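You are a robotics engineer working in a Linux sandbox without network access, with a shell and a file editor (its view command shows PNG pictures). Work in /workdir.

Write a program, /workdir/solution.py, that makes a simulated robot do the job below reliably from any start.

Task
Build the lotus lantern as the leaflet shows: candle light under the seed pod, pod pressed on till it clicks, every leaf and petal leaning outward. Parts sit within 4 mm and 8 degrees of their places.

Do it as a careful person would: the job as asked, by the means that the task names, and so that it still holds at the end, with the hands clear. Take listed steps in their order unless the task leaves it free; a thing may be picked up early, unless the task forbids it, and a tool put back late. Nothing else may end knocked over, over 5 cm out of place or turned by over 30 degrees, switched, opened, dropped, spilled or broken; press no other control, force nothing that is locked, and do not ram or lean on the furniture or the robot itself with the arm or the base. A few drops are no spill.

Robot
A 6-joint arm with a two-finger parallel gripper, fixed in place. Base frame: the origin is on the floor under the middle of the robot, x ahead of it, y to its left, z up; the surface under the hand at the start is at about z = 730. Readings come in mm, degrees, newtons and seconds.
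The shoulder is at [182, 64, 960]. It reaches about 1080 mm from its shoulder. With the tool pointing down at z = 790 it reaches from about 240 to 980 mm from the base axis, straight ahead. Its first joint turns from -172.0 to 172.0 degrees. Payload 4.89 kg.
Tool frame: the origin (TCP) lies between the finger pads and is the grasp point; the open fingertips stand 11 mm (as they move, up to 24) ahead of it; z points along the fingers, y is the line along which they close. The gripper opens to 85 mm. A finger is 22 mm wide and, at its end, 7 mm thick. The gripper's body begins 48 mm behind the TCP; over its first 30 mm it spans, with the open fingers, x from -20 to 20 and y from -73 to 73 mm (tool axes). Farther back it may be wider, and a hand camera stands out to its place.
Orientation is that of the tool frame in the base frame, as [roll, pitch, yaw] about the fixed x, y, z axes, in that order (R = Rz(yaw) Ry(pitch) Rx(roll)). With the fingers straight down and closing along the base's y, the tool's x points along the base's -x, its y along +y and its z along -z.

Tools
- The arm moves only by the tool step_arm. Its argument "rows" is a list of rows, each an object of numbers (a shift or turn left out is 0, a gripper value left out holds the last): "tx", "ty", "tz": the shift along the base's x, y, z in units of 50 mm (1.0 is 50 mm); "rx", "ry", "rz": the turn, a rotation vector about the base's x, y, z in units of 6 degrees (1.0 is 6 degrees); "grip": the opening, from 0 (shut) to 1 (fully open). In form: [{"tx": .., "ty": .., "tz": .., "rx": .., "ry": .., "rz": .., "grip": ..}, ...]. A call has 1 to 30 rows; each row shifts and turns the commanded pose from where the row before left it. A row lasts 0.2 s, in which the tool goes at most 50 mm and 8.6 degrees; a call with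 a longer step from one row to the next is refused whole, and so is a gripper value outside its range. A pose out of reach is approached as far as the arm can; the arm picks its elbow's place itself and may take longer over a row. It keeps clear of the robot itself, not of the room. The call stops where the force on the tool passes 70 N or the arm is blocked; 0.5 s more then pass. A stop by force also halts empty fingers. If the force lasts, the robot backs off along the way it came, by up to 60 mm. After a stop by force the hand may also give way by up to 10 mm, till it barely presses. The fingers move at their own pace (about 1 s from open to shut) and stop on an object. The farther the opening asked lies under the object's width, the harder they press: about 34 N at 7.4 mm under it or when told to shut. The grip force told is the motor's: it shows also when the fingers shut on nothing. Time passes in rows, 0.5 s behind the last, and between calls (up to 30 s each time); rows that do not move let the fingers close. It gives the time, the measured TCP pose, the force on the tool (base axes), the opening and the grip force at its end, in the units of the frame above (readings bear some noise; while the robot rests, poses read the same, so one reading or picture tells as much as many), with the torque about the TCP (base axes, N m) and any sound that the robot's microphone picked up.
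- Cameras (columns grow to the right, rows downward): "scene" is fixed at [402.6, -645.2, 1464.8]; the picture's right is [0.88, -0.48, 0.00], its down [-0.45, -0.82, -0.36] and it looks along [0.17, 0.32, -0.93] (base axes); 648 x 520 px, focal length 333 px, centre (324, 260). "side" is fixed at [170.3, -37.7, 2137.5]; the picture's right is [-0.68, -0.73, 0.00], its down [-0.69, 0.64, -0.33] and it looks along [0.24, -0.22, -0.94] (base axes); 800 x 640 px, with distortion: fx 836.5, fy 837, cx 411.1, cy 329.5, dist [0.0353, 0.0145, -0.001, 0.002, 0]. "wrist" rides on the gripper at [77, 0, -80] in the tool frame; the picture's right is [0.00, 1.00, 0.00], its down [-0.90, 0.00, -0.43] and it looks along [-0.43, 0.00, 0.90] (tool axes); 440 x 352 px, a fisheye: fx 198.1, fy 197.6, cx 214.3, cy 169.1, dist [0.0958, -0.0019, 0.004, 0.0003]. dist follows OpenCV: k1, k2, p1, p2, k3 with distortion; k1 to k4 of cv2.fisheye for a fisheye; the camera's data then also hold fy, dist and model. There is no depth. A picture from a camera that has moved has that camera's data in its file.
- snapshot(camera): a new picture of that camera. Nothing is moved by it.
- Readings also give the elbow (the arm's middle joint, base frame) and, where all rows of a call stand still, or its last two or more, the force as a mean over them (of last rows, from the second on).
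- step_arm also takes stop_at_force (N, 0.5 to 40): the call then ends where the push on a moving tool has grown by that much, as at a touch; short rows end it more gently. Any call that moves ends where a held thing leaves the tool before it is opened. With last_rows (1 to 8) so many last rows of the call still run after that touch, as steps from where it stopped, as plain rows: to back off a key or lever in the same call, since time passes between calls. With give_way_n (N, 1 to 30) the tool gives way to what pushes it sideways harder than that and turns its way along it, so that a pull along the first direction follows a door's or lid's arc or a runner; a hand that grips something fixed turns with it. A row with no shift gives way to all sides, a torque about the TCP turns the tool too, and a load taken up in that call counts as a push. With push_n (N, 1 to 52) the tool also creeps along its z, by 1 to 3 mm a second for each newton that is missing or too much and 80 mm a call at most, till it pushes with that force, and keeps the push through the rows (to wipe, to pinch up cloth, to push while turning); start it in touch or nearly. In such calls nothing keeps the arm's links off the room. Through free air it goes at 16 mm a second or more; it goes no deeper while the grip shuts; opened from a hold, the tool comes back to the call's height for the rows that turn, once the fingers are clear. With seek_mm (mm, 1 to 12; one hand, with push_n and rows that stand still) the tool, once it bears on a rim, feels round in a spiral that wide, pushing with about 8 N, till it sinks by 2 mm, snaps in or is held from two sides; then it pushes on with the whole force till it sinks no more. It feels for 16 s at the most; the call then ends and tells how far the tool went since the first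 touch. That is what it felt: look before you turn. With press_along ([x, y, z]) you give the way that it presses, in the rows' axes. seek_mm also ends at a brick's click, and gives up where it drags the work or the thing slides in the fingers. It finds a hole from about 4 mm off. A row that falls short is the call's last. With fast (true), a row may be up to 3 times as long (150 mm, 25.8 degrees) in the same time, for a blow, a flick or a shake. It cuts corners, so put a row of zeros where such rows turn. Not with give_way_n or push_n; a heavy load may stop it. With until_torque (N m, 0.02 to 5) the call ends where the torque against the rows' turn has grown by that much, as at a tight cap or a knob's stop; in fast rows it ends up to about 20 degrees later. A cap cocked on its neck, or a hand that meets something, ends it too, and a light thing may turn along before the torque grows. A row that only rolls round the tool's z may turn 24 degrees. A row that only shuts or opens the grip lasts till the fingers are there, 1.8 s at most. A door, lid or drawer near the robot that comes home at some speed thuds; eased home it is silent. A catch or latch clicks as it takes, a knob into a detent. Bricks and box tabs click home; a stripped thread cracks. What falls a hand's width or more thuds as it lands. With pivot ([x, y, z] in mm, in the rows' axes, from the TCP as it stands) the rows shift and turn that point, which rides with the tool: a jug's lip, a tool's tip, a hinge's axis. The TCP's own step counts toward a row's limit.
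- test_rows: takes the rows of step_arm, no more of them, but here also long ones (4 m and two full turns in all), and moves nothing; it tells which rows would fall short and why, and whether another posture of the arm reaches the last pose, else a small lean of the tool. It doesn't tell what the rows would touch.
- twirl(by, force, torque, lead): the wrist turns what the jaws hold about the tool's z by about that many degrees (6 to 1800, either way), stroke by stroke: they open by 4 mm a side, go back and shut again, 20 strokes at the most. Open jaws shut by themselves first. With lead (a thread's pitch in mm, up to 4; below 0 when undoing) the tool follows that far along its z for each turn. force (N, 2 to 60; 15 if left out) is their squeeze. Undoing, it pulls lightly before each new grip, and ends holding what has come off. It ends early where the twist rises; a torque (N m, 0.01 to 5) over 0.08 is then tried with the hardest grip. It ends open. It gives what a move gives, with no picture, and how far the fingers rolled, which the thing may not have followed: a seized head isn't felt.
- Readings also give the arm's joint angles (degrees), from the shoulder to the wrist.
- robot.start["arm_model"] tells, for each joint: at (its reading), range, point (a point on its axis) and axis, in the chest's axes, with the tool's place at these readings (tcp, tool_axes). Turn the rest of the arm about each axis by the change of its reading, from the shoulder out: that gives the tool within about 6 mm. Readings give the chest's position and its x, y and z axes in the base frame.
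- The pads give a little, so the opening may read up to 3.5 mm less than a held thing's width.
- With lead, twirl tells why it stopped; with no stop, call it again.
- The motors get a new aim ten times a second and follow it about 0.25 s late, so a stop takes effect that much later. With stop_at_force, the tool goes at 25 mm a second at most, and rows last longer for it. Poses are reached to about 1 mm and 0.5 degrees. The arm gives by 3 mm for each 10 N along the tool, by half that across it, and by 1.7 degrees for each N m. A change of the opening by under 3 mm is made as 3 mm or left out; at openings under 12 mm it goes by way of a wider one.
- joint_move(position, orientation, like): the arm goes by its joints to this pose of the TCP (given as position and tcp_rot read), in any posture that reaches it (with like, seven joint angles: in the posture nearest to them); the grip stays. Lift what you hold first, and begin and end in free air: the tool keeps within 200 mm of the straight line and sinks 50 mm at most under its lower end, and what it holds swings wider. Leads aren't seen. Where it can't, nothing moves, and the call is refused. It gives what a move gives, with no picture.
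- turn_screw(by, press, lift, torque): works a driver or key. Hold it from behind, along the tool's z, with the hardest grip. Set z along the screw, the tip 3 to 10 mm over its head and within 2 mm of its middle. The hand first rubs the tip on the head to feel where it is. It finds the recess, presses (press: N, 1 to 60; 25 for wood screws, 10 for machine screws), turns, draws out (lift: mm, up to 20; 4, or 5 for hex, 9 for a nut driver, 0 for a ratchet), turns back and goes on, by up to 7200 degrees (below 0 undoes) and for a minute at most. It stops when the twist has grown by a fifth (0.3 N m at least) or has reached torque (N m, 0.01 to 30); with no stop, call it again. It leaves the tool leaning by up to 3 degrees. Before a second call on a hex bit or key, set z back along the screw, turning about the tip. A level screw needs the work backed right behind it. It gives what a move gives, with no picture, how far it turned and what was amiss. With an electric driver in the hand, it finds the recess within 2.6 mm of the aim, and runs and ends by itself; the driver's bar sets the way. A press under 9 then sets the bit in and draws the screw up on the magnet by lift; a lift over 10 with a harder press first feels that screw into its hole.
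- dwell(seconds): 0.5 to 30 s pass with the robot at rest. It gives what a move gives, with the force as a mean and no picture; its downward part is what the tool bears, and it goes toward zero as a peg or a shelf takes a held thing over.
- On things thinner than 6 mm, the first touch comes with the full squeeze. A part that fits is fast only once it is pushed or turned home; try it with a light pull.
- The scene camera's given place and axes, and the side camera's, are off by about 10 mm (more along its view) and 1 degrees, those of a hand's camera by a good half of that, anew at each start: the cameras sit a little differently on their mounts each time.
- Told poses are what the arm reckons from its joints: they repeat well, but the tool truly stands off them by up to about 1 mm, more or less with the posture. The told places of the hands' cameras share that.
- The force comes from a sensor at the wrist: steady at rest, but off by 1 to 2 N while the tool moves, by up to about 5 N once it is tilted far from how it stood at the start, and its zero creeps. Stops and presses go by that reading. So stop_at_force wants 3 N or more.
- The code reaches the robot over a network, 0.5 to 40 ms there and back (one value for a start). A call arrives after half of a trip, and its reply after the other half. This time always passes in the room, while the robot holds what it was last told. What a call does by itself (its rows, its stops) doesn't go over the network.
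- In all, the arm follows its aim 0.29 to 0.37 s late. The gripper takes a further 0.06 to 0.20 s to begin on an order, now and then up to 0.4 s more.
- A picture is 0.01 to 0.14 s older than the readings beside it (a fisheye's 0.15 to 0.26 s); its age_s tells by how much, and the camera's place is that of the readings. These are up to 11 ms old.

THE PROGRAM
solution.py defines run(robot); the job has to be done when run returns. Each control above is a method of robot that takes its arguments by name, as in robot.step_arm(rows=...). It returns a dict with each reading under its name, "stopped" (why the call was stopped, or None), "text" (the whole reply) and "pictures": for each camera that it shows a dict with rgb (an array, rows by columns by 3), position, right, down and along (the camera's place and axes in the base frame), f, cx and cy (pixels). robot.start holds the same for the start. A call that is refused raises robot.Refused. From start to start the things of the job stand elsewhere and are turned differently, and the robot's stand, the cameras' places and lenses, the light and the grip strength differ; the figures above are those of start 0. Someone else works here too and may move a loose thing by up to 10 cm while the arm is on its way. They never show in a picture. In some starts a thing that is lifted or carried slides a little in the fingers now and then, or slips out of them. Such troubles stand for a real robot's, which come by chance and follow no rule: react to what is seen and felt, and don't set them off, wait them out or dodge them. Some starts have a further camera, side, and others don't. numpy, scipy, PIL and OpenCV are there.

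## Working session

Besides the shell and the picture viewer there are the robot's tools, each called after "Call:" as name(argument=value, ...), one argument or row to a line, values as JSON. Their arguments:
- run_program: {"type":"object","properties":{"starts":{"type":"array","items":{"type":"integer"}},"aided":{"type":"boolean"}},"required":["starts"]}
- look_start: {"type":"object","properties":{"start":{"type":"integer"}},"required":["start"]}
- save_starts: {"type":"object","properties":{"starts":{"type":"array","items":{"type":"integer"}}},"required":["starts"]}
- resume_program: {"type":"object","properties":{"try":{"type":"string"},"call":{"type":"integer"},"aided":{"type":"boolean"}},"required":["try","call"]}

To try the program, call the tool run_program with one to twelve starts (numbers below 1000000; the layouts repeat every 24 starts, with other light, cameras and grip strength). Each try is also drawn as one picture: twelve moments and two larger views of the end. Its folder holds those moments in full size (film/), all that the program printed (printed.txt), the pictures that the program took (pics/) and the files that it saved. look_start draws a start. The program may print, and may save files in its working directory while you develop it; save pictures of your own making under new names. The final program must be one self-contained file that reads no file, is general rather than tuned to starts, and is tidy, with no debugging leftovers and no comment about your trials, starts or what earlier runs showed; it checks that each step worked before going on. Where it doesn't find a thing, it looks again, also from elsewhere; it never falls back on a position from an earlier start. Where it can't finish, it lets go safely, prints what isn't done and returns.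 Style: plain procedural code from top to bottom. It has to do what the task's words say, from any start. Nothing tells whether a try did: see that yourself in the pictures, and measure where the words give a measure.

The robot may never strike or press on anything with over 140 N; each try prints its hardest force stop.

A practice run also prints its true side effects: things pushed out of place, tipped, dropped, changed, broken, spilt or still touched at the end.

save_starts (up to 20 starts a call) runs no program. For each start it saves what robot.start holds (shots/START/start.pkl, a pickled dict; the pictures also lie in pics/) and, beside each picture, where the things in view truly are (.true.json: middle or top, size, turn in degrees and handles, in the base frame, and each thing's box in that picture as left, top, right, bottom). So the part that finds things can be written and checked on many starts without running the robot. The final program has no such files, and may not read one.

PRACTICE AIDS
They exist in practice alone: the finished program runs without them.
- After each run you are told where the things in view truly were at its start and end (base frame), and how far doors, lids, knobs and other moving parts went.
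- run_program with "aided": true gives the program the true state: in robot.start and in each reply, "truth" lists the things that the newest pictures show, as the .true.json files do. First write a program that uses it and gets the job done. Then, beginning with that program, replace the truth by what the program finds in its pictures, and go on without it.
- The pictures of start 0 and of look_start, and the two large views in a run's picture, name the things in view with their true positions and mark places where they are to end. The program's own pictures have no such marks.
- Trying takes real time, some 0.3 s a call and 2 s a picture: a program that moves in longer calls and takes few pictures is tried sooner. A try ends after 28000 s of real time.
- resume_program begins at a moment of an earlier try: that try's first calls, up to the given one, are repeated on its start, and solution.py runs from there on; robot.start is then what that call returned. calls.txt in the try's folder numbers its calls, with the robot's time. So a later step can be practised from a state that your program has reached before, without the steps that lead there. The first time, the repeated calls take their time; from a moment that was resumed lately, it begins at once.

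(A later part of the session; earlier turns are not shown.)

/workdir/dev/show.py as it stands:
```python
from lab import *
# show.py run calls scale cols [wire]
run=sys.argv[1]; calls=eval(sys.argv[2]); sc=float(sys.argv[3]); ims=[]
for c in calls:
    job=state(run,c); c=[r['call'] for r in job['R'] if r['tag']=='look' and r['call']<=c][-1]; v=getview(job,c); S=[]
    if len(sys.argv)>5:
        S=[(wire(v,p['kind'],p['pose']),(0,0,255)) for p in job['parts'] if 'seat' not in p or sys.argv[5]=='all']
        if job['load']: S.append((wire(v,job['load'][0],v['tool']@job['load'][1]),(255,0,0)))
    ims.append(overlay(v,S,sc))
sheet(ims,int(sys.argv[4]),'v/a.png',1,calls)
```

Call:
run_program(
  starts=[240,243,246,247,249,252,256,259,260,261],
)

```text
start 240: the program ran to its end; ended at 576 s after 466 calls; force stops 0; side effects: none; picture: runs/011_start240/film.png
truly, at the start (base frame, mm): green leaf middle [451.0, -695.0, 732.0], turned 101.0 degrees; green leaf middle [612.0, -602.0, 768.0], turned 0.0 degrees; green leaf middle [550.0, -731.0, 732.0], turned 39.0 degrees; green leaf middle [840.0, -604.0, 732.0], turned -144.0 degrees; pink petal middle [693.0, -27.0, 740.0], turned 95.0 degrees; pink petal middle [610.0, -65.0, 787.0], turned 0.0 degrees; pink petal middle [865.0, -38.0, 734.0], turned 64.0 degrees; pink petal middle [401.0, -41.0, 734.0], turned 44.0 degrees; pink petal middle [513.0, -205.0, 734.0], turned -15.0 degrees; pink petal middle [569.0, -173.0, 748.0], turned 112.0 degrees; pink petal middle [682.0, -145.0, 787.0], turned 0.0 degrees; pink petal middle [776.0, -186.0, 739.0], turned -36.0 degrees; white petal middle [762.0, -359.0, 736.0], turned 75.0 degrees; white petal middle [714.0, -690.0,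 736.0], turned 18.0 degrees; white petal middle [399.0, -427.0, 736.0], turned -146.0 degrees; white petal middle [458.0, -615.0, 742.0], turned 12.0 degrees
truly, at the end (base frame, mm): green leaf middle [451.0, -695.0, 732.0], turned 101.0 degrees; green leaf middle [612.0, -602.0, 768.0], turned 0.0 degrees; green leaf middle [550.0, -731.0, 732.0], turned 39.0 degrees; green leaf middle [840.0, -604.0, 732.0], turned -144.0 degrees; pink petal middle [693.0, -23.0, 739.0], turned 78.0 degrees; pink petal middle [610.0, -65.0, 787.0], turned 0.0 degrees; pink petal middle [865.0, -38.0, 734.0], turned 64.0 degrees; pink petal middle [401.0, -41.0, 734.0], turned 44.0 degrees; pink petal middle [513.0, -205.0, 734.0], turned -15.0 degrees; pink petal middle [562.0, -180.0, 744.0], turned 128.0 degrees; pink petal middle [682.0, -145.0, 787.0], turned 0.0 degrees; pink petal middle [776.0, -186.0, 739.0], turned -36.0 degrees; white petal middle [763.0, -359.0, 736.0], turned 84.0 degrees; white petal middle [714.0, -690.0, 736.0], turned 18.0 degrees; white petal middle [399.0, -427.0, 736.0], turned -146.0 degrees; white petal middle [458.0, -615.0, 742.0], turned 12.0 degrees
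CRASH

start 243: the program ran to its end; ended at 2005 s after 1368 calls; force stops 0; side effects: none; picture: runs/011_start243/film.png
truly, at the start (base frame, mm): green leaf middle [539.0, -655.0, 768.0], turned 0.0 degrees; green leaf middle [596.0, -760.0, 732.0], turned -86.0 degrees; green leaf middle [679.0, -655.0, 768.0], turned 0.0 degrees; green leaf middle [872.0, -652.0, 732.0], turned -134.0 degrees; pink petal middle [548.0, -126.0, 787.0], turned -2.0 degrees; pink petal middle [620.0, -129.0, 787.0], turned -2.0 degrees; pink petal middle [766.0, -118.0, 747.0], turned 84.0 degrees; pink petal middle [732.0, -32.0, 734.0], turned -24.0 degrees; pink petal middle [405.0, -109.0, 734.0], turned -78.0 degrees; pink petal middle [552.0, -192.0, 746.0], turned 118.0 degrees; pink petal middle [368.0, -328.0, 734.0], turned -120.0 degrees; pink petal middle [765.0, -207.0, 744.0], turned 76.0 degrees; white petal middle [645.0, -507.0, 736.0], turned -1.0 degrees; white petal middle [418.0, -677.0, 736.0], turned -132.0 degrees; white petal middle [416.0, -526.0, 736.0], turned -168.0 degrees; white petal middle [428.0, -386.0, 736.0], turned 100.0 degrees
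truly, at the end (base frame, mm): green leaf middle [531.0, -422.0, 770.0], turned -157.0 degrees; green leaf middle [729.0, -339.0, 770.0], turned 23.0 degrees; green leaf middle [672.0, -479.0, 770.0], turned -67.0 degrees; green leaf middle [589.0, -281.0, 770.0], turned 113.0 degrees; pink petal middle [546.0, -381.0, 801.0], turned -180.0 degrees; pink petal middle [571.0, -440.0, 801.0], turned -135.0 degrees; pink petal middle [689.0, -320.0, 801.0], turned 45.0 degrees; pink petal middle [571.0, -321.0, 801.0], turned 135.0 degrees; pink petal middle [630.0, -296.0, 801.0], turned 90.0 degrees; pink petal middle [714.0, -380.0, 801.0], turned 0.0 degrees; pink petal middle [690.0, -439.0, 801.0], turned -45.0 degrees; pink petal middle [631.0, -464.0, 801.0], turned -90.0 degrees; white petal middle [589.0, -404.0, 816.0], turned -150.0 degrees; white petal middle [671.0, -356.0, 816.0], turned 30.0 degrees; white petal middle [631.0, -428.0, 816.0], turned -90.0 degrees; white petal middle [589.0, -357.0, 816.0], turned 150.0 degrees
The lantern is built.

start 246: the program ran to its end; ended at 2638 s after 1341 calls; force stops 2, the hardest at 77 N; side effects: none; picture: runs/011_start246/film.png
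truly, at the start (base frame, mm): green leaf middle [676.0, -676.0, 733.0], turned -166.0 degrees; green leaf middle [870.0, -562.0, 732.0], turned 173.0 degrees; green leaf middle [607.0, -547.0, 751.0], turned -89.0 degrees; green leaf middle [775.0, -541.0, 768.0], turned 3.0 degrees; pink petal middle [430.0, -42.0, 734.0], turned 47.0 degrees; pink petal middle [660.0, -15.0, 787.0], turned 0.0 degrees; pink petal middle [764.0, -141.0, 739.0], turned -21.0 degrees; pink petal middle [804.0, -15.0, 787.0], turned 0.0 degrees; pink petal middle [421.0, -230.0, 734.0], turned 154.0 degrees; pink petal middle [581.0, 26.0, 739.0], turned 120.0 degrees; pink petal middle [894.0, 25.0, 734.0], turned -147.0 degrees; pink petal middle [517.0, -347.0, 734.0], turned -137.0 degrees; white petal middle [564.0, -394.0, 736.0], turned 15.0 degrees; white petal middle [622.0, -647.0, 737.0], turned -38.0 degrees; white petal middle [818.0, -300.0, 736.0], turned -117.0 degrees; white petal middle [722.0, -393.0, 736.0], turned 170.0 degrees
truly, at the end (base frame, mm): green leaf middle [638.0, -180.0, 770.0], turned 113.0 degrees; green leaf middle [582.0, -321.0, 770.0], turned -157.0 degrees; green leaf middle [779.0, -236.0, 770.0], turned 23.0 degrees; green leaf middle [723.0, -377.0, 770.0], turned -67.0 degrees; pink petal middle [620.0, -220.0, 801.0], turned 136.0 degrees; pink petal middle [622.0, -339.0, 801.0], turned -134.0 degrees; pink petal middle [741.0, -337.0, 801.0], turned -44.0 degrees; pink petal middle [739.0, -218.0, 801.0], turned 46.0 degrees; pink petal middle [679.0, -195.0, 801.0], turned 91.0 degrees; pink petal middle [765.0, -277.0, 801.0], turned 1.0 degrees; pink petal middle [682.0, -363.0, 801.0], turned -89.0 degrees; pink petal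 middle [597.0, -280.0, 801.0], turned -179.0 degrees; white petal middle [721.0, -254.0, 816.0], turned 31.0 degrees; white petal middle [722.0, -302.0, 816.0], turned -29.0 degrees; white petal middle [640.0, -303.0, 816.0], turned -149.0 degrees; white petal middle [750.0, -418.0, 736.0], turned -172.0 degrees
Not done. Parts still to be fitted: 1 white

start 247: the program ran to its end; ended at 6282 s after 4658 calls; force stops 0; side effects: none; picture: runs/011_start247/film.png
truly, at the start (base frame, mm): green leaf middle [599.0, -705.0, 732.0], turned -29.0 degrees; green leaf middle [741.0, -753.0, 732.0], turned 107.0 degrees; green leaf middle [729.0, -605.0, 768.0], turned 0.0 degrees; green leaf middle [901.0, -607.0, 732.0], turned -77.0 degrees; pink petal middle [496.0, -208.0, 734.0], turned 12.0 degrees; pink petal middle [597.0, -80.0, 748.0], turned -100.0 degrees; pink petal middle [672.0, -143.0, 744.0], turned 79.0 degrees; pink petal middle [732.0, -37.0, 740.0], turned 5.0 degrees; pink petal middle [531.0, -375.0, 734.0], turned 59.0 degrees; pink petal middle [919.0, -71.0, 734.0], turned -51.0 degrees; pink petal middle [803.0, -278.0, 740.0], turned -180.0 degrees; pink petal middle [809.0, -162.0, 787.0], turned -5.0 degrees; white petal middle [679.0, -490.0, 755.0], turned 71.0 degrees; white petal middle [531.0, -541.0, 747.0], turned 6.0 degrees; white petal middle [721.0, -485.0, 751.0], turned -44.0 degrees; white petal middle [799.0, -400.0, 736.0], turned -152.0 degrees
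truly, at the end (base frame, mm): green leaf middle [782.0, -288.0, 770.0], turned 23.0 degrees; green leaf middle [585.0, -372.0, 770.0], turned -157.0 degrees; green leaf middle [641.0, -231.0, 770.0], turned 113.0 degrees; green leaf middle [725.0, -429.0, 770.0], turned -67.0 degrees; pink petal middle [767.0, -329.0, 801.0], turned 0.0 degrees; pink petal middle [624.0, -389.0, 801.0], turned -135.0 degrees; pink petal middle [683.0, -246.0, 801.0], turned 90.0 degrees; pink petal middle [743.0, -389.0, 801.0], turned -45.0 degrees; pink petal middle [623.0, -271.0, 801.0], turned 135.0 degrees; pink petal middle [684.0, -414.0, 801.0], turned -90.0 degrees; pink petal middle [599.0, -331.0, 801.0], turned -180.0 degrees; pink petal middle [742.0, -270.0, 801.0], turned 45.0 degrees; white petal middle [642.0, -307.0, 816.0], turned 150.0 degrees; white petal middle [685.0, -377.0, 816.0], turned -90.0 degrees; white petal middle [724.0, -305.0, 816.0], turned 30.0 degrees; white petal middle [725.0, -353.0, 816.0], turned -30.0 degrees
Not done. Parts still to be fitted: 1 white

start 249: the program ran to its end; ended at 3186 s after 2314 calls; force stops 0; side effects: none; picture: runs/011_start249/film.png
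truly, at the start (base frame, mm): green leaf middle [644.0, -706.0, 732.0], turned -70.0 degrees; green leaf middle [414.0, -640.0, 732.0], turned 147.0 degrees; green leaf middle [823.0, -577.0, 733.0], turned -47.0 degrees; green leaf middle [757.0, -721.0, 732.0], turned 35.0 degrees; pink petal middle [446.0, -77.0, 734.0], turned 139.0 degrees; pink petal middle [660.0, -65.0, 787.0], turned 0.0 degrees; pink petal middle [732.0, -65.0, 787.0], turned 0.0 degrees; pink petal middle [865.0, -10.0, 734.0], turned 108.0 degrees; pink petal middle [513.0, -225.0, 734.0], turned 85.0 degrees; pink petal middle [464.0, -341.0, 734.0], turned 109.0 degrees; pink petal middle [666.0, -143.0, 744.0], turned 99.0 degrees; pink petal middle [816.0, -135.0, 744.0], turned -110.0 degrees; white petal middle [472.0, -540.0, 736.0], turned -128.0 degrees; white petal middle [805.0, -278.0, 736.0], turned 172.0 degrees; white petal middle [844.0, -657.0, 736.0], turned 108.0 degrees; white petal middle [711.0, -457.0, 736.0], turned 178.0 degrees
truly, at the end (base frame, mm): green leaf middle [639.0, -231.0, 770.0], turned 113.0 degrees; green leaf middle [582.0, -372.0, 770.0], turned -157.0 degrees; green leaf middle [780.0, -288.0, 770.0], turned 23.0 degrees; green leaf middle [723.0, -429.0, 770.0], turned -67.0 degrees; pink petal middle [597.0, -331.0, 801.0], turned -180.0 degrees; pink petal middle [622.0, -390.0, 801.0], turned -135.0 degrees; pink petal middle [765.0, -330.0, 801.0], turned 0.0 degrees; pink petal middle [681.0, -246.0, 801.0], turned 90.0 degrees; pink petal middle [740.0, -271.0, 801.0], turned 45.0 degrees; pink petal middle [622.0, -271.0, 801.0], turned 135.0 degrees; pink petal middle [741.0, -389.0, 801.0], turned -45.0 degrees; pink petal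 middle [681.0, -414.0, 801.0], turned -90.0 degrees; white petal middle [640.0, -354.0, 816.0], turned -150.0 degrees; white petal middle [681.0, -378.0, 816.0], turned -90.0 degrees; white petal middle [722.0, -354.0, 816.0], turned -30.0 degrees; white petal middle [722.0, -307.0, 816.0], turned 30.0 degrees
The lantern is built.

start 252: the program ran to its end; ended at 1587 s after 1268 calls; force stops 0; side effects: none; picture: runs/011_start252/film.png
truly, at the start (base frame, mm): green leaf middle [602.0, -738.0, 732.0], turned 78.0 degrees; green leaf middle [457.0, -508.0, 732.0], turned 57.0 degrees; green leaf middle [681.0, -617.0, 738.0], turned -57.0 degrees; green leaf middle [803.0, -588.0, 768.0], turned 1.0 degrees; pink petal middle [462.0, -133.0, 734.0], turned -78.0 degrees; pink petal middle [719.0, -97.0, 748.0], turned -173.0 degrees; pink petal middle [542.0, -227.0, 734.0], turned -13.0 degrees; pink petal middle [849.0, -15.0, 734.0], turned 79.0 degrees; pink petal middle [639.0, -184.0, 740.0], turned -29.0 degrees; pink petal middle [506.0, -426.0, 734.0], turned -88.0 degrees; pink petal middle [469.0, -12.0, 734.0], turned -150.0 degrees; pink petal middle [780.0, -189.0, 737.0], turned 165.0 degrees; white petal middle [831.0, -360.0, 736.0], turned 67.0 degrees; white petal middle [621.0, -474.0, 750.0], turned -99.0 degrees; white petal middle [684.0, -496.0, 761.0], turned -141.0 degrees; white petal middle [755.0, -716.0, 736.0], turned -128.0 degrees
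truly, at the end (base frame, mm): green leaf middle [602.0, -738.0, 732.0], turned 78.0 degrees; green leaf middle [457.0, -508.0, 732.0], turned 57.0 degrees; green leaf middle [681.0, -617.0, 738.0], turned -57.0 degrees; green leaf middle [803.0, -588.0, 768.0], turned 1.0 degrees; pink petal middle [462.0, -133.0, 734.0], turned -78.0 degrees; pink petal middle [719.0, -97.0, 748.0], turned -173.0 degrees; pink petal middle [557.0, -211.0, 734.0], turned -33.0 degrees; pink petal middle [849.0, -15.0, 734.0], turned 79.0 degrees; pink petal middle [639.0, -184.0, 740.0], turned -30.0 degrees; pink petal middle [506.0, -426.0, 734.0], turned -88.0 degrees; pink petal middle [469.0, -12.0, 734.0], turned -150.0 degrees; pink petal middle [780.0, -190.0, 737.0], turned 168.0 degrees; white petal middle [831.0, -360.0, 736.0], turned 67.0 degrees; white petal middle [621.0, -474.0, 750.0], turned -99.0 degrees; white petal middle [684.0, -496.0, 761.0], turned -141.0 degrees; white petal middle [755.0, -716.0, 736.0], turned -128.0 degrees
Not done. Parts still to be fitted: 1 pod, 4 green, 8 pink, 6 white

start 256: the program ran to its end; ended at 1872 s after 1270 calls; force stops 0; side effects: none; picture: runs/011_start256/film.png
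truly, at the start (base frame, mm): green leaf middle [518.0, -446.0, 732.0], turned 115.0 degrees; green leaf middle [516.0, -551.0, 732.0], turned -11.0 degrees; green leaf middle [676.0, -538.0, 744.0], turned 89.0 degrees; green leaf middle [804.0, -682.0, 732.0], turned 38.0 degrees; pink petal middle [454.0, -37.0, 734.0], turned 2.0 degrees; pink petal middle [464.0, -200.0, 734.0], turned 99.0 degrees; pink petal middle [775.0, -37.0, 757.0], turned -101.0 degrees; pink petal middle [731.0, -109.0, 758.0], turned 2.0 degrees; pink petal middle [564.0, -240.0, 734.0], turned 76.0 degrees; pink petal middle [706.0, -33.0, 757.0], turned -2.0 degrees; pink petal middle [944.0, 60.0, 734.0], turned 76.0 degrees; pink petal middle [854.0, -95.0, 787.0], turned 0.0 degrees; white petal middle [633.0, -416.0, 738.0], turned -55.0 degrees; white petal middle [825.0, -440.0, 750.0], turned -130.0 degrees; white petal middle [895.0, -500.0, 736.0], turned 103.0 degrees; white petal middle [669.0, -621.0, 736.0], turned 2.0 degrees
truly, at the end (base frame, mm): green leaf middle [631.0, -322.0, 770.0], turned -157.0 degrees; green leaf middle [829.0, -239.0, 770.0], turned 23.0 degrees; green leaf middle [688.0, -181.0, 770.0], turned 113.0 degrees; green leaf middle [771.0, -379.0, 770.0], turned -67.0 degrees; pink petal middle [730.0, -196.0, 801.0], turned 90.0 degrees; pink petal middle [814.0, -280.0, 801.0], turned 0.0 degrees; pink petal middle [790.0, -339.0, 801.0], turned -45.0 degrees; pink petal middle [670.0, -221.0, 801.0], turned 135.0 degrees; pink petal middle [646.0, -280.0, 801.0], turned -180.0 degrees; pink petal middle [730.0, -364.0, 801.0], turned -90.0 degrees; pink petal middle [671.0, -340.0, 801.0], turned -135.0 degrees; pink petal middle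 [789.0, -221.0, 801.0], turned 45.0 degrees; white petal middle [730.0, -328.0, 816.0], turned -90.0 degrees; white petal middle [689.0, -257.0, 816.0], turned 150.0 degrees; white petal middle [771.0, -257.0, 816.0], turned 30.0 degrees; white petal middle [730.0, -233.0, 816.0], turned 90.0 degrees
The lantern is built.

start 259: the program ran to its end; ended at 2400 s after 1353 calls; force stops 0; side effects: none; picture: runs/011_start259/film.png
truly, at the start (base frame, mm): green leaf middle [724.0, -597.0, 752.0], turned -172.0 degrees; green leaf middle [826.0, -739.0, 732.0], turned -137.0 degrees; green leaf middle [702.0, -715.0, 732.0], turned 66.0 degrees; green leaf middle [514.0, -404.0, 732.0], turned 125.0 degrees; pink petal middle [641.0, -73.0, 787.0], turned 1.0 degrees; pink petal middle [519.0, -56.0, 734.0], turned -167.0 degrees; pink petal middle [720.0, -25.0, 743.0], turned -84.0 degrees; pink petal middle [946.0, -18.0, 734.0], turned 109.0 degrees; pink petal middle [834.0, 29.0, 734.0], turned 121.0 degrees; pink petal middle [665.0, -191.0, 739.0], turned -34.0 degrees; pink petal middle [473.0, -264.0, 734.0], turned -162.0 degrees; pink petal middle [778.0, -112.0, 746.0], turned -174.0 degrees; white petal middle [598.0, -265.0, 736.0], turned 82.0 degrees; white petal middle [532.0, -675.0, 736.0], turned -171.0 degrees; white petal middle [621.0, -553.0, 742.0], turned 47.0 degrees; white petal middle [848.0, -411.0, 736.0], turned -171.0 degrees
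truly, at the end (base frame, mm): green leaf middle [631.0, -371.0, 770.0], turned -157.0 degrees; green leaf middle [853.0, -781.0, 732.0], turned -155.0 degrees; green leaf middle [771.0, -429.0, 770.0], turned -67.0 degrees; green leaf middle [689.0, -231.0, 770.0], turned 113.0 degrees; pink petal middle [641.0, -73.0, 787.0], turned 1.0 degrees; pink petal middle [519.0, -56.0, 734.0], turned -167.0 degrees; pink petal middle [720.0, -25.0, 743.0], turned -84.0 degrees; pink petal middle [946.0, -18.0, 734.0], turned 109.0 degrees; pink petal middle [834.0, 29.0, 734.0], turned 121.0 degrees; pink petal middle [508.0, -166.0, 734.0], turned -120.0 degrees; pink petal middle [473.0, -264.0, 734.0], turned -162.0 degrees; pink petal middle [778.0, -112.0, 746.0], turned -174.0 degrees; white petal middle [396.0, -362.0, 736.0], turned -120.0 degrees; white petal middle [532.0, -675.0, 736.0], turned -171.0 degrees; white petal middle [496.0, -549.0, 736.0], turned -150.0 degrees; white petal middle [473.0, -474.0, 736.0], turned -180.0 degrees
Not done. Parts still to be fitted: 1 green, 8 pink, 6 white

start 260: the program ran to its end; ended at 2487 s after 1614 calls; force stops 0; side effects: none; picture: runs/011_start260/film.png
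truly, at the start (base frame, mm): green leaf middle [373.0, -568.0, 732.0], turned 176.0 degrees; green leaf middle [445.0, -686.0, 732.0], turned -19.0 degrees; green leaf middle [478.0, -593.0, 732.0], turned 117.0 degrees; green leaf middle [828.0, -426.0, 732.0], turned -78.0 degrees; pink petal middle [464.0, -193.0, 736.0], turned 65.0 degrees; pink petal middle [737.0, -211.0, 744.0], turned 68.0 degrees; pink petal middle [628.0, -78.0, 740.0], turned 178.0 degrees; pink petal middle [844.0, -81.0, 734.0], turned -17.0 degrees; pink petal middle [509.0, -209.0, 735.0], turned 111.0 degrees; pink petal middle [814.0, -332.0, 734.0], turned -128.0 degrees; pink petal middle [414.0, -329.0, 734.0], turned 164.0 degrees; pink petal middle [845.0, -174.0, 734.0], turned 67.0 degrees; white petal middle [833.0, -491.0, 736.0], turned 40.0 degrees; white petal middle [508.0, -435.0, 736.0], turned 26.0 degrees; white petal middle [775.0, -692.0, 753.0], turned 100.0 degrees; white petal middle [657.0, -600.0, 753.0], turned -91.0 degrees
truly, at the end (base frame, mm): green leaf middle [581.0, -422.0, 770.0], turned -157.0 degrees; green leaf middle [639.0, -281.0, 770.0], turned 113.0 degrees; green leaf middle [722.0, -479.0, 770.0], turned -67.0 degrees; green leaf middle [779.0, -339.0, 770.0], turned 23.0 degrees; pink petal middle [764.0, -380.0, 801.0], turned 0.0 degrees; pink petal middle [596.0, -381.0, 801.0], turned -180.0 degrees; pink petal middle [621.0, -440.0, 801.0], turned -135.0 degrees; pink petal middle [739.0, -320.0, 801.0], turned 45.0 degrees; pink petal middle [621.0, -321.0, 801.0], turned 135.0 degrees; pink petal middle [740.0, -439.0, 801.0], turned -45.0 degrees; pink petal middle [680.0, -296.0, 801.0], turned 90.0 degrees; pink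 petal middle [681.0, -464.0, 801.0], turned -90.0 degrees; white petal middle [680.0, -333.0, 816.0], turned 90.0 degrees; white petal middle [639.0, -357.0, 816.0], turned 150.0 degrees; white petal middle [681.0, -428.0, 816.0], turned -90.0 degrees; white petal middle [639.0, -404.0, 816.0], turned -150.0 degrees
The lantern is built.

start 261: the program ran to its end; ended at 1725 s after 1198 calls; force stops 0; side effects: none; picture: runs/011_start261/film.png
truly, at the start (base frame, mm): green leaf middle [425.0, -737.0, 732.0], turned 66.0 degrees; green leaf middle [603.0, -813.0, 732.0], turned 162.0 degrees; green leaf middle [427.0, -626.0, 732.0], turned 105.0 degrees; green leaf middle [848.0, -720.0, 732.0], turned 113.0 degrees; pink petal middle [586.0, -173.0, 760.0], turned -11.0 degrees; pink petal middle [526.0, -109.0, 742.0], turned -83.0 degrees; pink petal middle [564.0, -293.0, 736.0], turned 163.0 degrees; pink petal middle [785.0, -169.0, 736.0], turned -95.0 degrees; pink petal middle [404.0, -427.0, 734.0], turned -153.0 degrees; pink petal middle [332.0, -223.0, 734.0], turned 71.0 degrees; pink petal middle [473.0, -248.0, 739.0], turned 130.0 degrees; pink petal middle [762.0, -238.0, 745.0], turned -29.0 degrees; white petal middle [517.0, -499.0, 740.0], turned 44.0 degrees; white petal middle [546.0, -652.0, 743.0], turned 132.0 degrees; white petal middle [586.0, -566.0, 736.0], turned -176.0 degrees; white petal middle [664.0, -615.0, 790.0], turned 0.0 degrees
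truly, at the end (base frame, mm): green leaf middle [589.0, -331.0, 770.0], turned 113.0 degrees; green leaf middle [729.0, -389.0, 770.0], turned 23.0 degrees; green leaf middle [531.0, -472.0, 770.0], turned -157.0 degrees; green leaf middle [672.0, -529.0, 770.0], turned -67.0 degrees; pink petal middle [714.0, -430.0, 801.0], turned 0.0 degrees; pink petal middle [630.0, -346.0, 801.0], turned 90.0 degrees; pink petal middle [546.0, -430.0, 801.0], turned -180.0 degrees; pink petal middle [571.0, -489.0, 801.0], turned -135.0 degrees; pink petal middle [690.0, -489.0, 801.0], turned -45.0 degrees; pink petal middle [689.0, -370.0, 801.0], turned 45.0 degrees; pink petal middle [570.0, -371.0, 801.0], turned 135.0 degrees; pink petal middle [631.0, -514.0, 801.0], turned -90.0 degrees; white petal middle [671.0, -407.0, 816.0], turned 30.0 degrees; white petal middle [589.0, -454.0, 816.0], turned -150.0 degrees; white petal middle [631.0, -478.0, 816.0], turned -90.0 degrees; white petal middle [671.0, -454.0, 816.0], turned -30.0 degrees
The lantern is built.
```

```bash
cd /workdir && head -c 5000 <(cut -c1-260 runs/011_start240/out.txt); tail -22 runs/011_start240/out.txt | cut -c1-200
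```

```text
  16   23  calibrate 0.93 [ 629.9 -329.9  729.4]
  40   51  calibrate 0.80 [ 629.9 -329.9  729.4]
  40   51  parts 20 new [] gone [] doubted 0
  46   67  TASK candle(-156,75,z13 r485 t0) fit c1.2 w22 o37 lean3 t4 m1.68 cpu13
  48   70   approach True q0.94 s1.0 [-0.2  0.1 -0. ]
  54   78    load q0.80/k0.52 [ 4.   0.3 -2.6] [ -0.8 -32.1  12. ]
  54   78   take True w 21.9
  56   82    load q0.82/k0.81 [ 0. -0.  0.] [0. 0. 0.]
  56   82    base q0.94 n261 [ 0.1 -0.1 -0. ]
  58   84    load q0.81/k0.72 [ 0. -0.  0.] [0. 0. 0.]
  58   84    base q0.96 n265 [-0.1  0.2  0. ]
  69   98   press False 10.4:0 9.0:-0 8.2:0 7.1:0 5.5:2 4.0:5 3.9:6 3.7:11 3.6:13 3.7:6 aside [-0.6  0.5] 
  72  100    load q0.82/k0.76 [ 0. -0.  0.] [0. 0. 0.]
  72  100    base q0.96 n264 [ 0. -0.  0.]
  83  114   press False 10.9:0 9.7:0 7.6:-0 6.9:1 6.4:3 5.0:3 4.1:7 3.8:10 3.7:13 3.8:7 aside [-0.9  0.9] 
  86  117    load q0.82/k0.81 [ 0. -0.  0.] [0. 0. 0.]
  86  117    base q0.94 n264 [-0.  -0.1 -0. ]
  96  129   press False 10.8:-0 9.6:0 7.3:0 6.4:0 5.3:0 4.2:3 3.9:9 3.7:12 3.9:6 aside [0. 0.] 
  99  132    load q0.80/k0.75 [ 0. -0.  0.] [0. 0. 0.]
  99  132    base q0.96 n261 [ 0.1 -0.1 -0. ]
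 111  147   press True 11.0:0 9.0:0 7.9:0 6.9:0 5.1:1 4.7:4 3.8:6 3.6:10 3.5:12 3.4:15 3.5:6 aside [-0.8  0. ] 
 113  151   FIT True candle (0, 27.9)
 123  162   base q0.93 n1874 [-0.3 -0.1 -0. ]
 123  162  CHECK True ca0 q0.45 s0.5 d0.1 a0
 129  170  TASK pod(83,364,z24 r656 t0) fit c0.7 w45 o60 lean3 t4 m1.60 cpu15
 131  174   approach True q0.84 s0.9 [ 0.4 -0.1 -0. ]
 137  183    load q0.90/k0.90 [ 0.  -0.1 -0.2] [ 0. -0. -0.]
 137  183   take True w 44.8
 139  189    load q0.85/k0.82 [-0.  0.  0.] [0. 0. 0.]
 139  189    base q0.95 n297 [ 0.4 -0.   0. ]
 141  191    load q0.73/k0.47 [0.7 0.3 0.4] [ 0. -0. -0.]
 141  191    base q0.95 n267 [ 0.3  0.2 -0.1]
 160  216   press False 23.6:-1 22.5:-3 21.1:-3 20.1:-2 18.3:-2 16.3:-4 14.9:-6 13.7:-5 12.3:-5 11.7:-4 10.9:-2 10.1:-1 9.3:-1 9.1:2 8.9:4 8.8:6 8.1:8 8.1:4 aside [-0.6  2.1] 
 163  219    load q0.82/k0.08 [ 19.1 -11.5   9.3] [-11.1 -24.5 -12.8]
 163  219    base q0.94 n254 [ 0.2 -0.4  0.1]
 169  227   press False 18.8:4 18.3:4 17.3:6 17.0:9 16.9:3 aside [0.  0.6] 
 172  229    load q0.86/k0.27 [ 2.  -0.6  3.2] [ 1.3 -7.3 -1.8]
 172  229    base q0.90 n194 [-0.4  0.1  0. ]
 178  237   press False 20.9:5 20.3:5 19.0:5 17.7:7 17.3:2 aside [-0.9  0.5] 
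 181  240    load q0.79/k0.41 [-0.1  5.1  1. ] [ 5.8 -1.5 10.4]
 181  240    base q1.00 n178 [ 0.2  0.1 -0.1]
 186  246   press False 18.3:4 18.1:6 18.0:9 17.9:4 aside [-0.3 -0.2] 
 189  248    load q0.85/k0.80 [0. 0. 0.] [0. 0. 0.]
 189  248    base q0.98 n177 [ 0.1 -0.1 -0. ]
 193  253   press False 18.0:5 17.7:7 17.8:6 aside [-0.2  0. ] 
 196  256    load q0.87/k0.84 [0. 0. 0.] [0. 0. 0.]
 196  256    base q0.99 n181 [-0.1 -0.1  0. ]
 200  261   press False 18.0:5 17.8:8 17.9:3 aside [-0.2  0. ] 
 203  263    load q0.85/k0.85 [0. 0. 0.] [0. 0. 0.]
 203  263    base q0.97 n179 [-0.2  0.1 -0. ]
 208  269   press False 17.4:2 17.0:6 16.6:8 16.6:4 aside [-0.2  0. ] 
 211  271    load q0.71/k0.75 [0. 0. 0.] [0. 0. 0.]
 211  271    base q0.97 n178 [ 0.2 -0.3  0. ]
 216  278   press False 17.0:2 16.8:5 16.6:9 16.7:5 aside [0.1 0. ] 
 219  280    load q0.73/k0.72 [0. 0. 0.] [0. 0. 0.]
 219  280    base q0.99 n179 [ 0.1  0.3 -0.1]
 223  285   press False 16.8:5 16.6:8 16.8:4 aside [0. 0.] 
 226  287    load q0.79/k0.70 [0. 0. 0.] [0. 0. 0.]
 226  287    base q0.98 n179 [ 0.3 -0.   0. ]
 231  293   press False 16.9:4 16.7:7 16.4:10 16.4:5 aside [0. 0.] 
 234  296    load q0.75/k0.75 [0. 0. 0.] [0. 0. 0.]
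 234  296    base q0.96 n179 [-0.3 -0.1  0. ]
 238  301   press False 16.8:3 16.7:7 16.8:4 aside [0. 0.] 
 242  306    load q0.65/k0.65 [0. 0. 0.] [0. 0. 0.]
 244  309   !! stopped in row 4: the force on the tool changed by as much as was asked; the commanded pose now lies on the ro [] [-1.3, -1.4, 3.6] 43.5
 246  312   PUT (0.0, 58.5) pod(-240,40,z24 r438 t0)
 246  312   FIT False pod (0, 59.8)
 252  320   parts 20 new ['pod(-236,31,z30 r446 t25) 1.58'] gone ['pod(-239,39,z31 r439 t0)'] doubted 0
 252  320  TASK pod(-236,31,z30 r446 t25) fit c0.8 w45 o60 lean2 t-28 m1.58 cpu17
 254  323   approach True q0.50 s1.0 [0.  0.3 0. ]
 260  332    load q1.00/k0.73 [-0.3 -0.3 -0.5] [ 0. -0. -0.]
 260  332   take True w 44.3
 262  334    load q0.80/k0.74 [-0. -0.  0.] [0. 0. 0.]
 262  334    base q0.86 n195 [ 0.1 -0.5 -0. ]
 264  336    load q0.84/k0.79 [-0. -0.  0.] [0. 0. 0.]
 264  336    base q0.98 n178 [ 0.2  0.2 -0. ]
 268  341   press False 19.7:3 19.6:7 19.6:3 aside [0. 0.] 
 271  344    load q0.91/k0.84 [-0. -0.  0.] [0. 0. 0.]
 271  344    base q0.98 n177 [ 0.   0.1 -0. ]
 276  350   press False 19.7:5 19.5:7 19.4:9 19.5:5 aside [0. 0.] 
 279  352    load q0.88/k0.84 [-0. -0.  0.] [0. 0. 0.]
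 279  352    base q0.98 n177 [-0.  0.  0.]
 283  357   press False 19.0:5 18.9:8 19.0:4 aside [0. 0.] 
 286  359    load q0.73/k0.72 [-0. -0.  0.] [0. 0. 0.]
 28  File "solution.py", line 861, in find_parts
    pose, merit = fit_part(job, near, kind, place, tree_near(parts + found + job["fixtures"], place, 130))
                  ~~~~~~~~^^^^^^^^^^^^^^^^^^^^^^^^^^^^^^^^^^^^^^^^^^^^^^^^^^^^^^^^^^^^^^^^^^^^^^^^^^^^^^^^
  File "solution.py", line 825, in fit_part
    fits = [refine(job, views, kind, pose, others) for pose in poses[scores > scores[0] - 0.08][:4]]
            ~~~~~~^^^^^^^^^^^^^^^^^^^^^^^^^^^^^^^^
  File "solution.py", line 761, in refine
    found = [edges(job, view, kind, pose, reach, others) for view in views]
             ~~~~~^^^^^^^^^^^^^^^^^^^^^^^^^^^^^^^^^^^^^^
  File "solution.py", line 744, in edges
    inner, outer = colours(-wire - 0.6) - colours(-wire + 0.6), colours(wire - 0.6) - colours(wire + 0.6)
                   ~~~~~~~^^^^^^^^^^^^^
  File "solution.py", line 742, in colours
    return profiles(view, pixels, normals, offsets + extra) * job["balance"]
           ~~~~~~~~^^^^^^^^^^^^^^^^^^^^^^^^^^^^^^^^^^^^^^^^
  File "solution.py", line 426, in profiles
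    return cv2.remap(view["rgb"], spots, None, cv2.INTER_CUBIC).astype(np.float32)
           ~~~~~~~~~^^^^^^^^^^^^^^^^^^^^^^^^^^^^^^^^^^^^^^^^^^^
cv2.error: OpenCV(4.12.0) /io/opencv/modules/imgproc/src/imgwarp.cpp:1703: error: (-215:Assertion failed) !_map1.empty() in function 'remap'


 466  576   END cpu24 mem264
```

```bash
cd /workdir && python3 dev/show.py 011_start240 "[48,54,58,115,119,123,141,163]" 1.3 4 all
```

```text
(no output)
```

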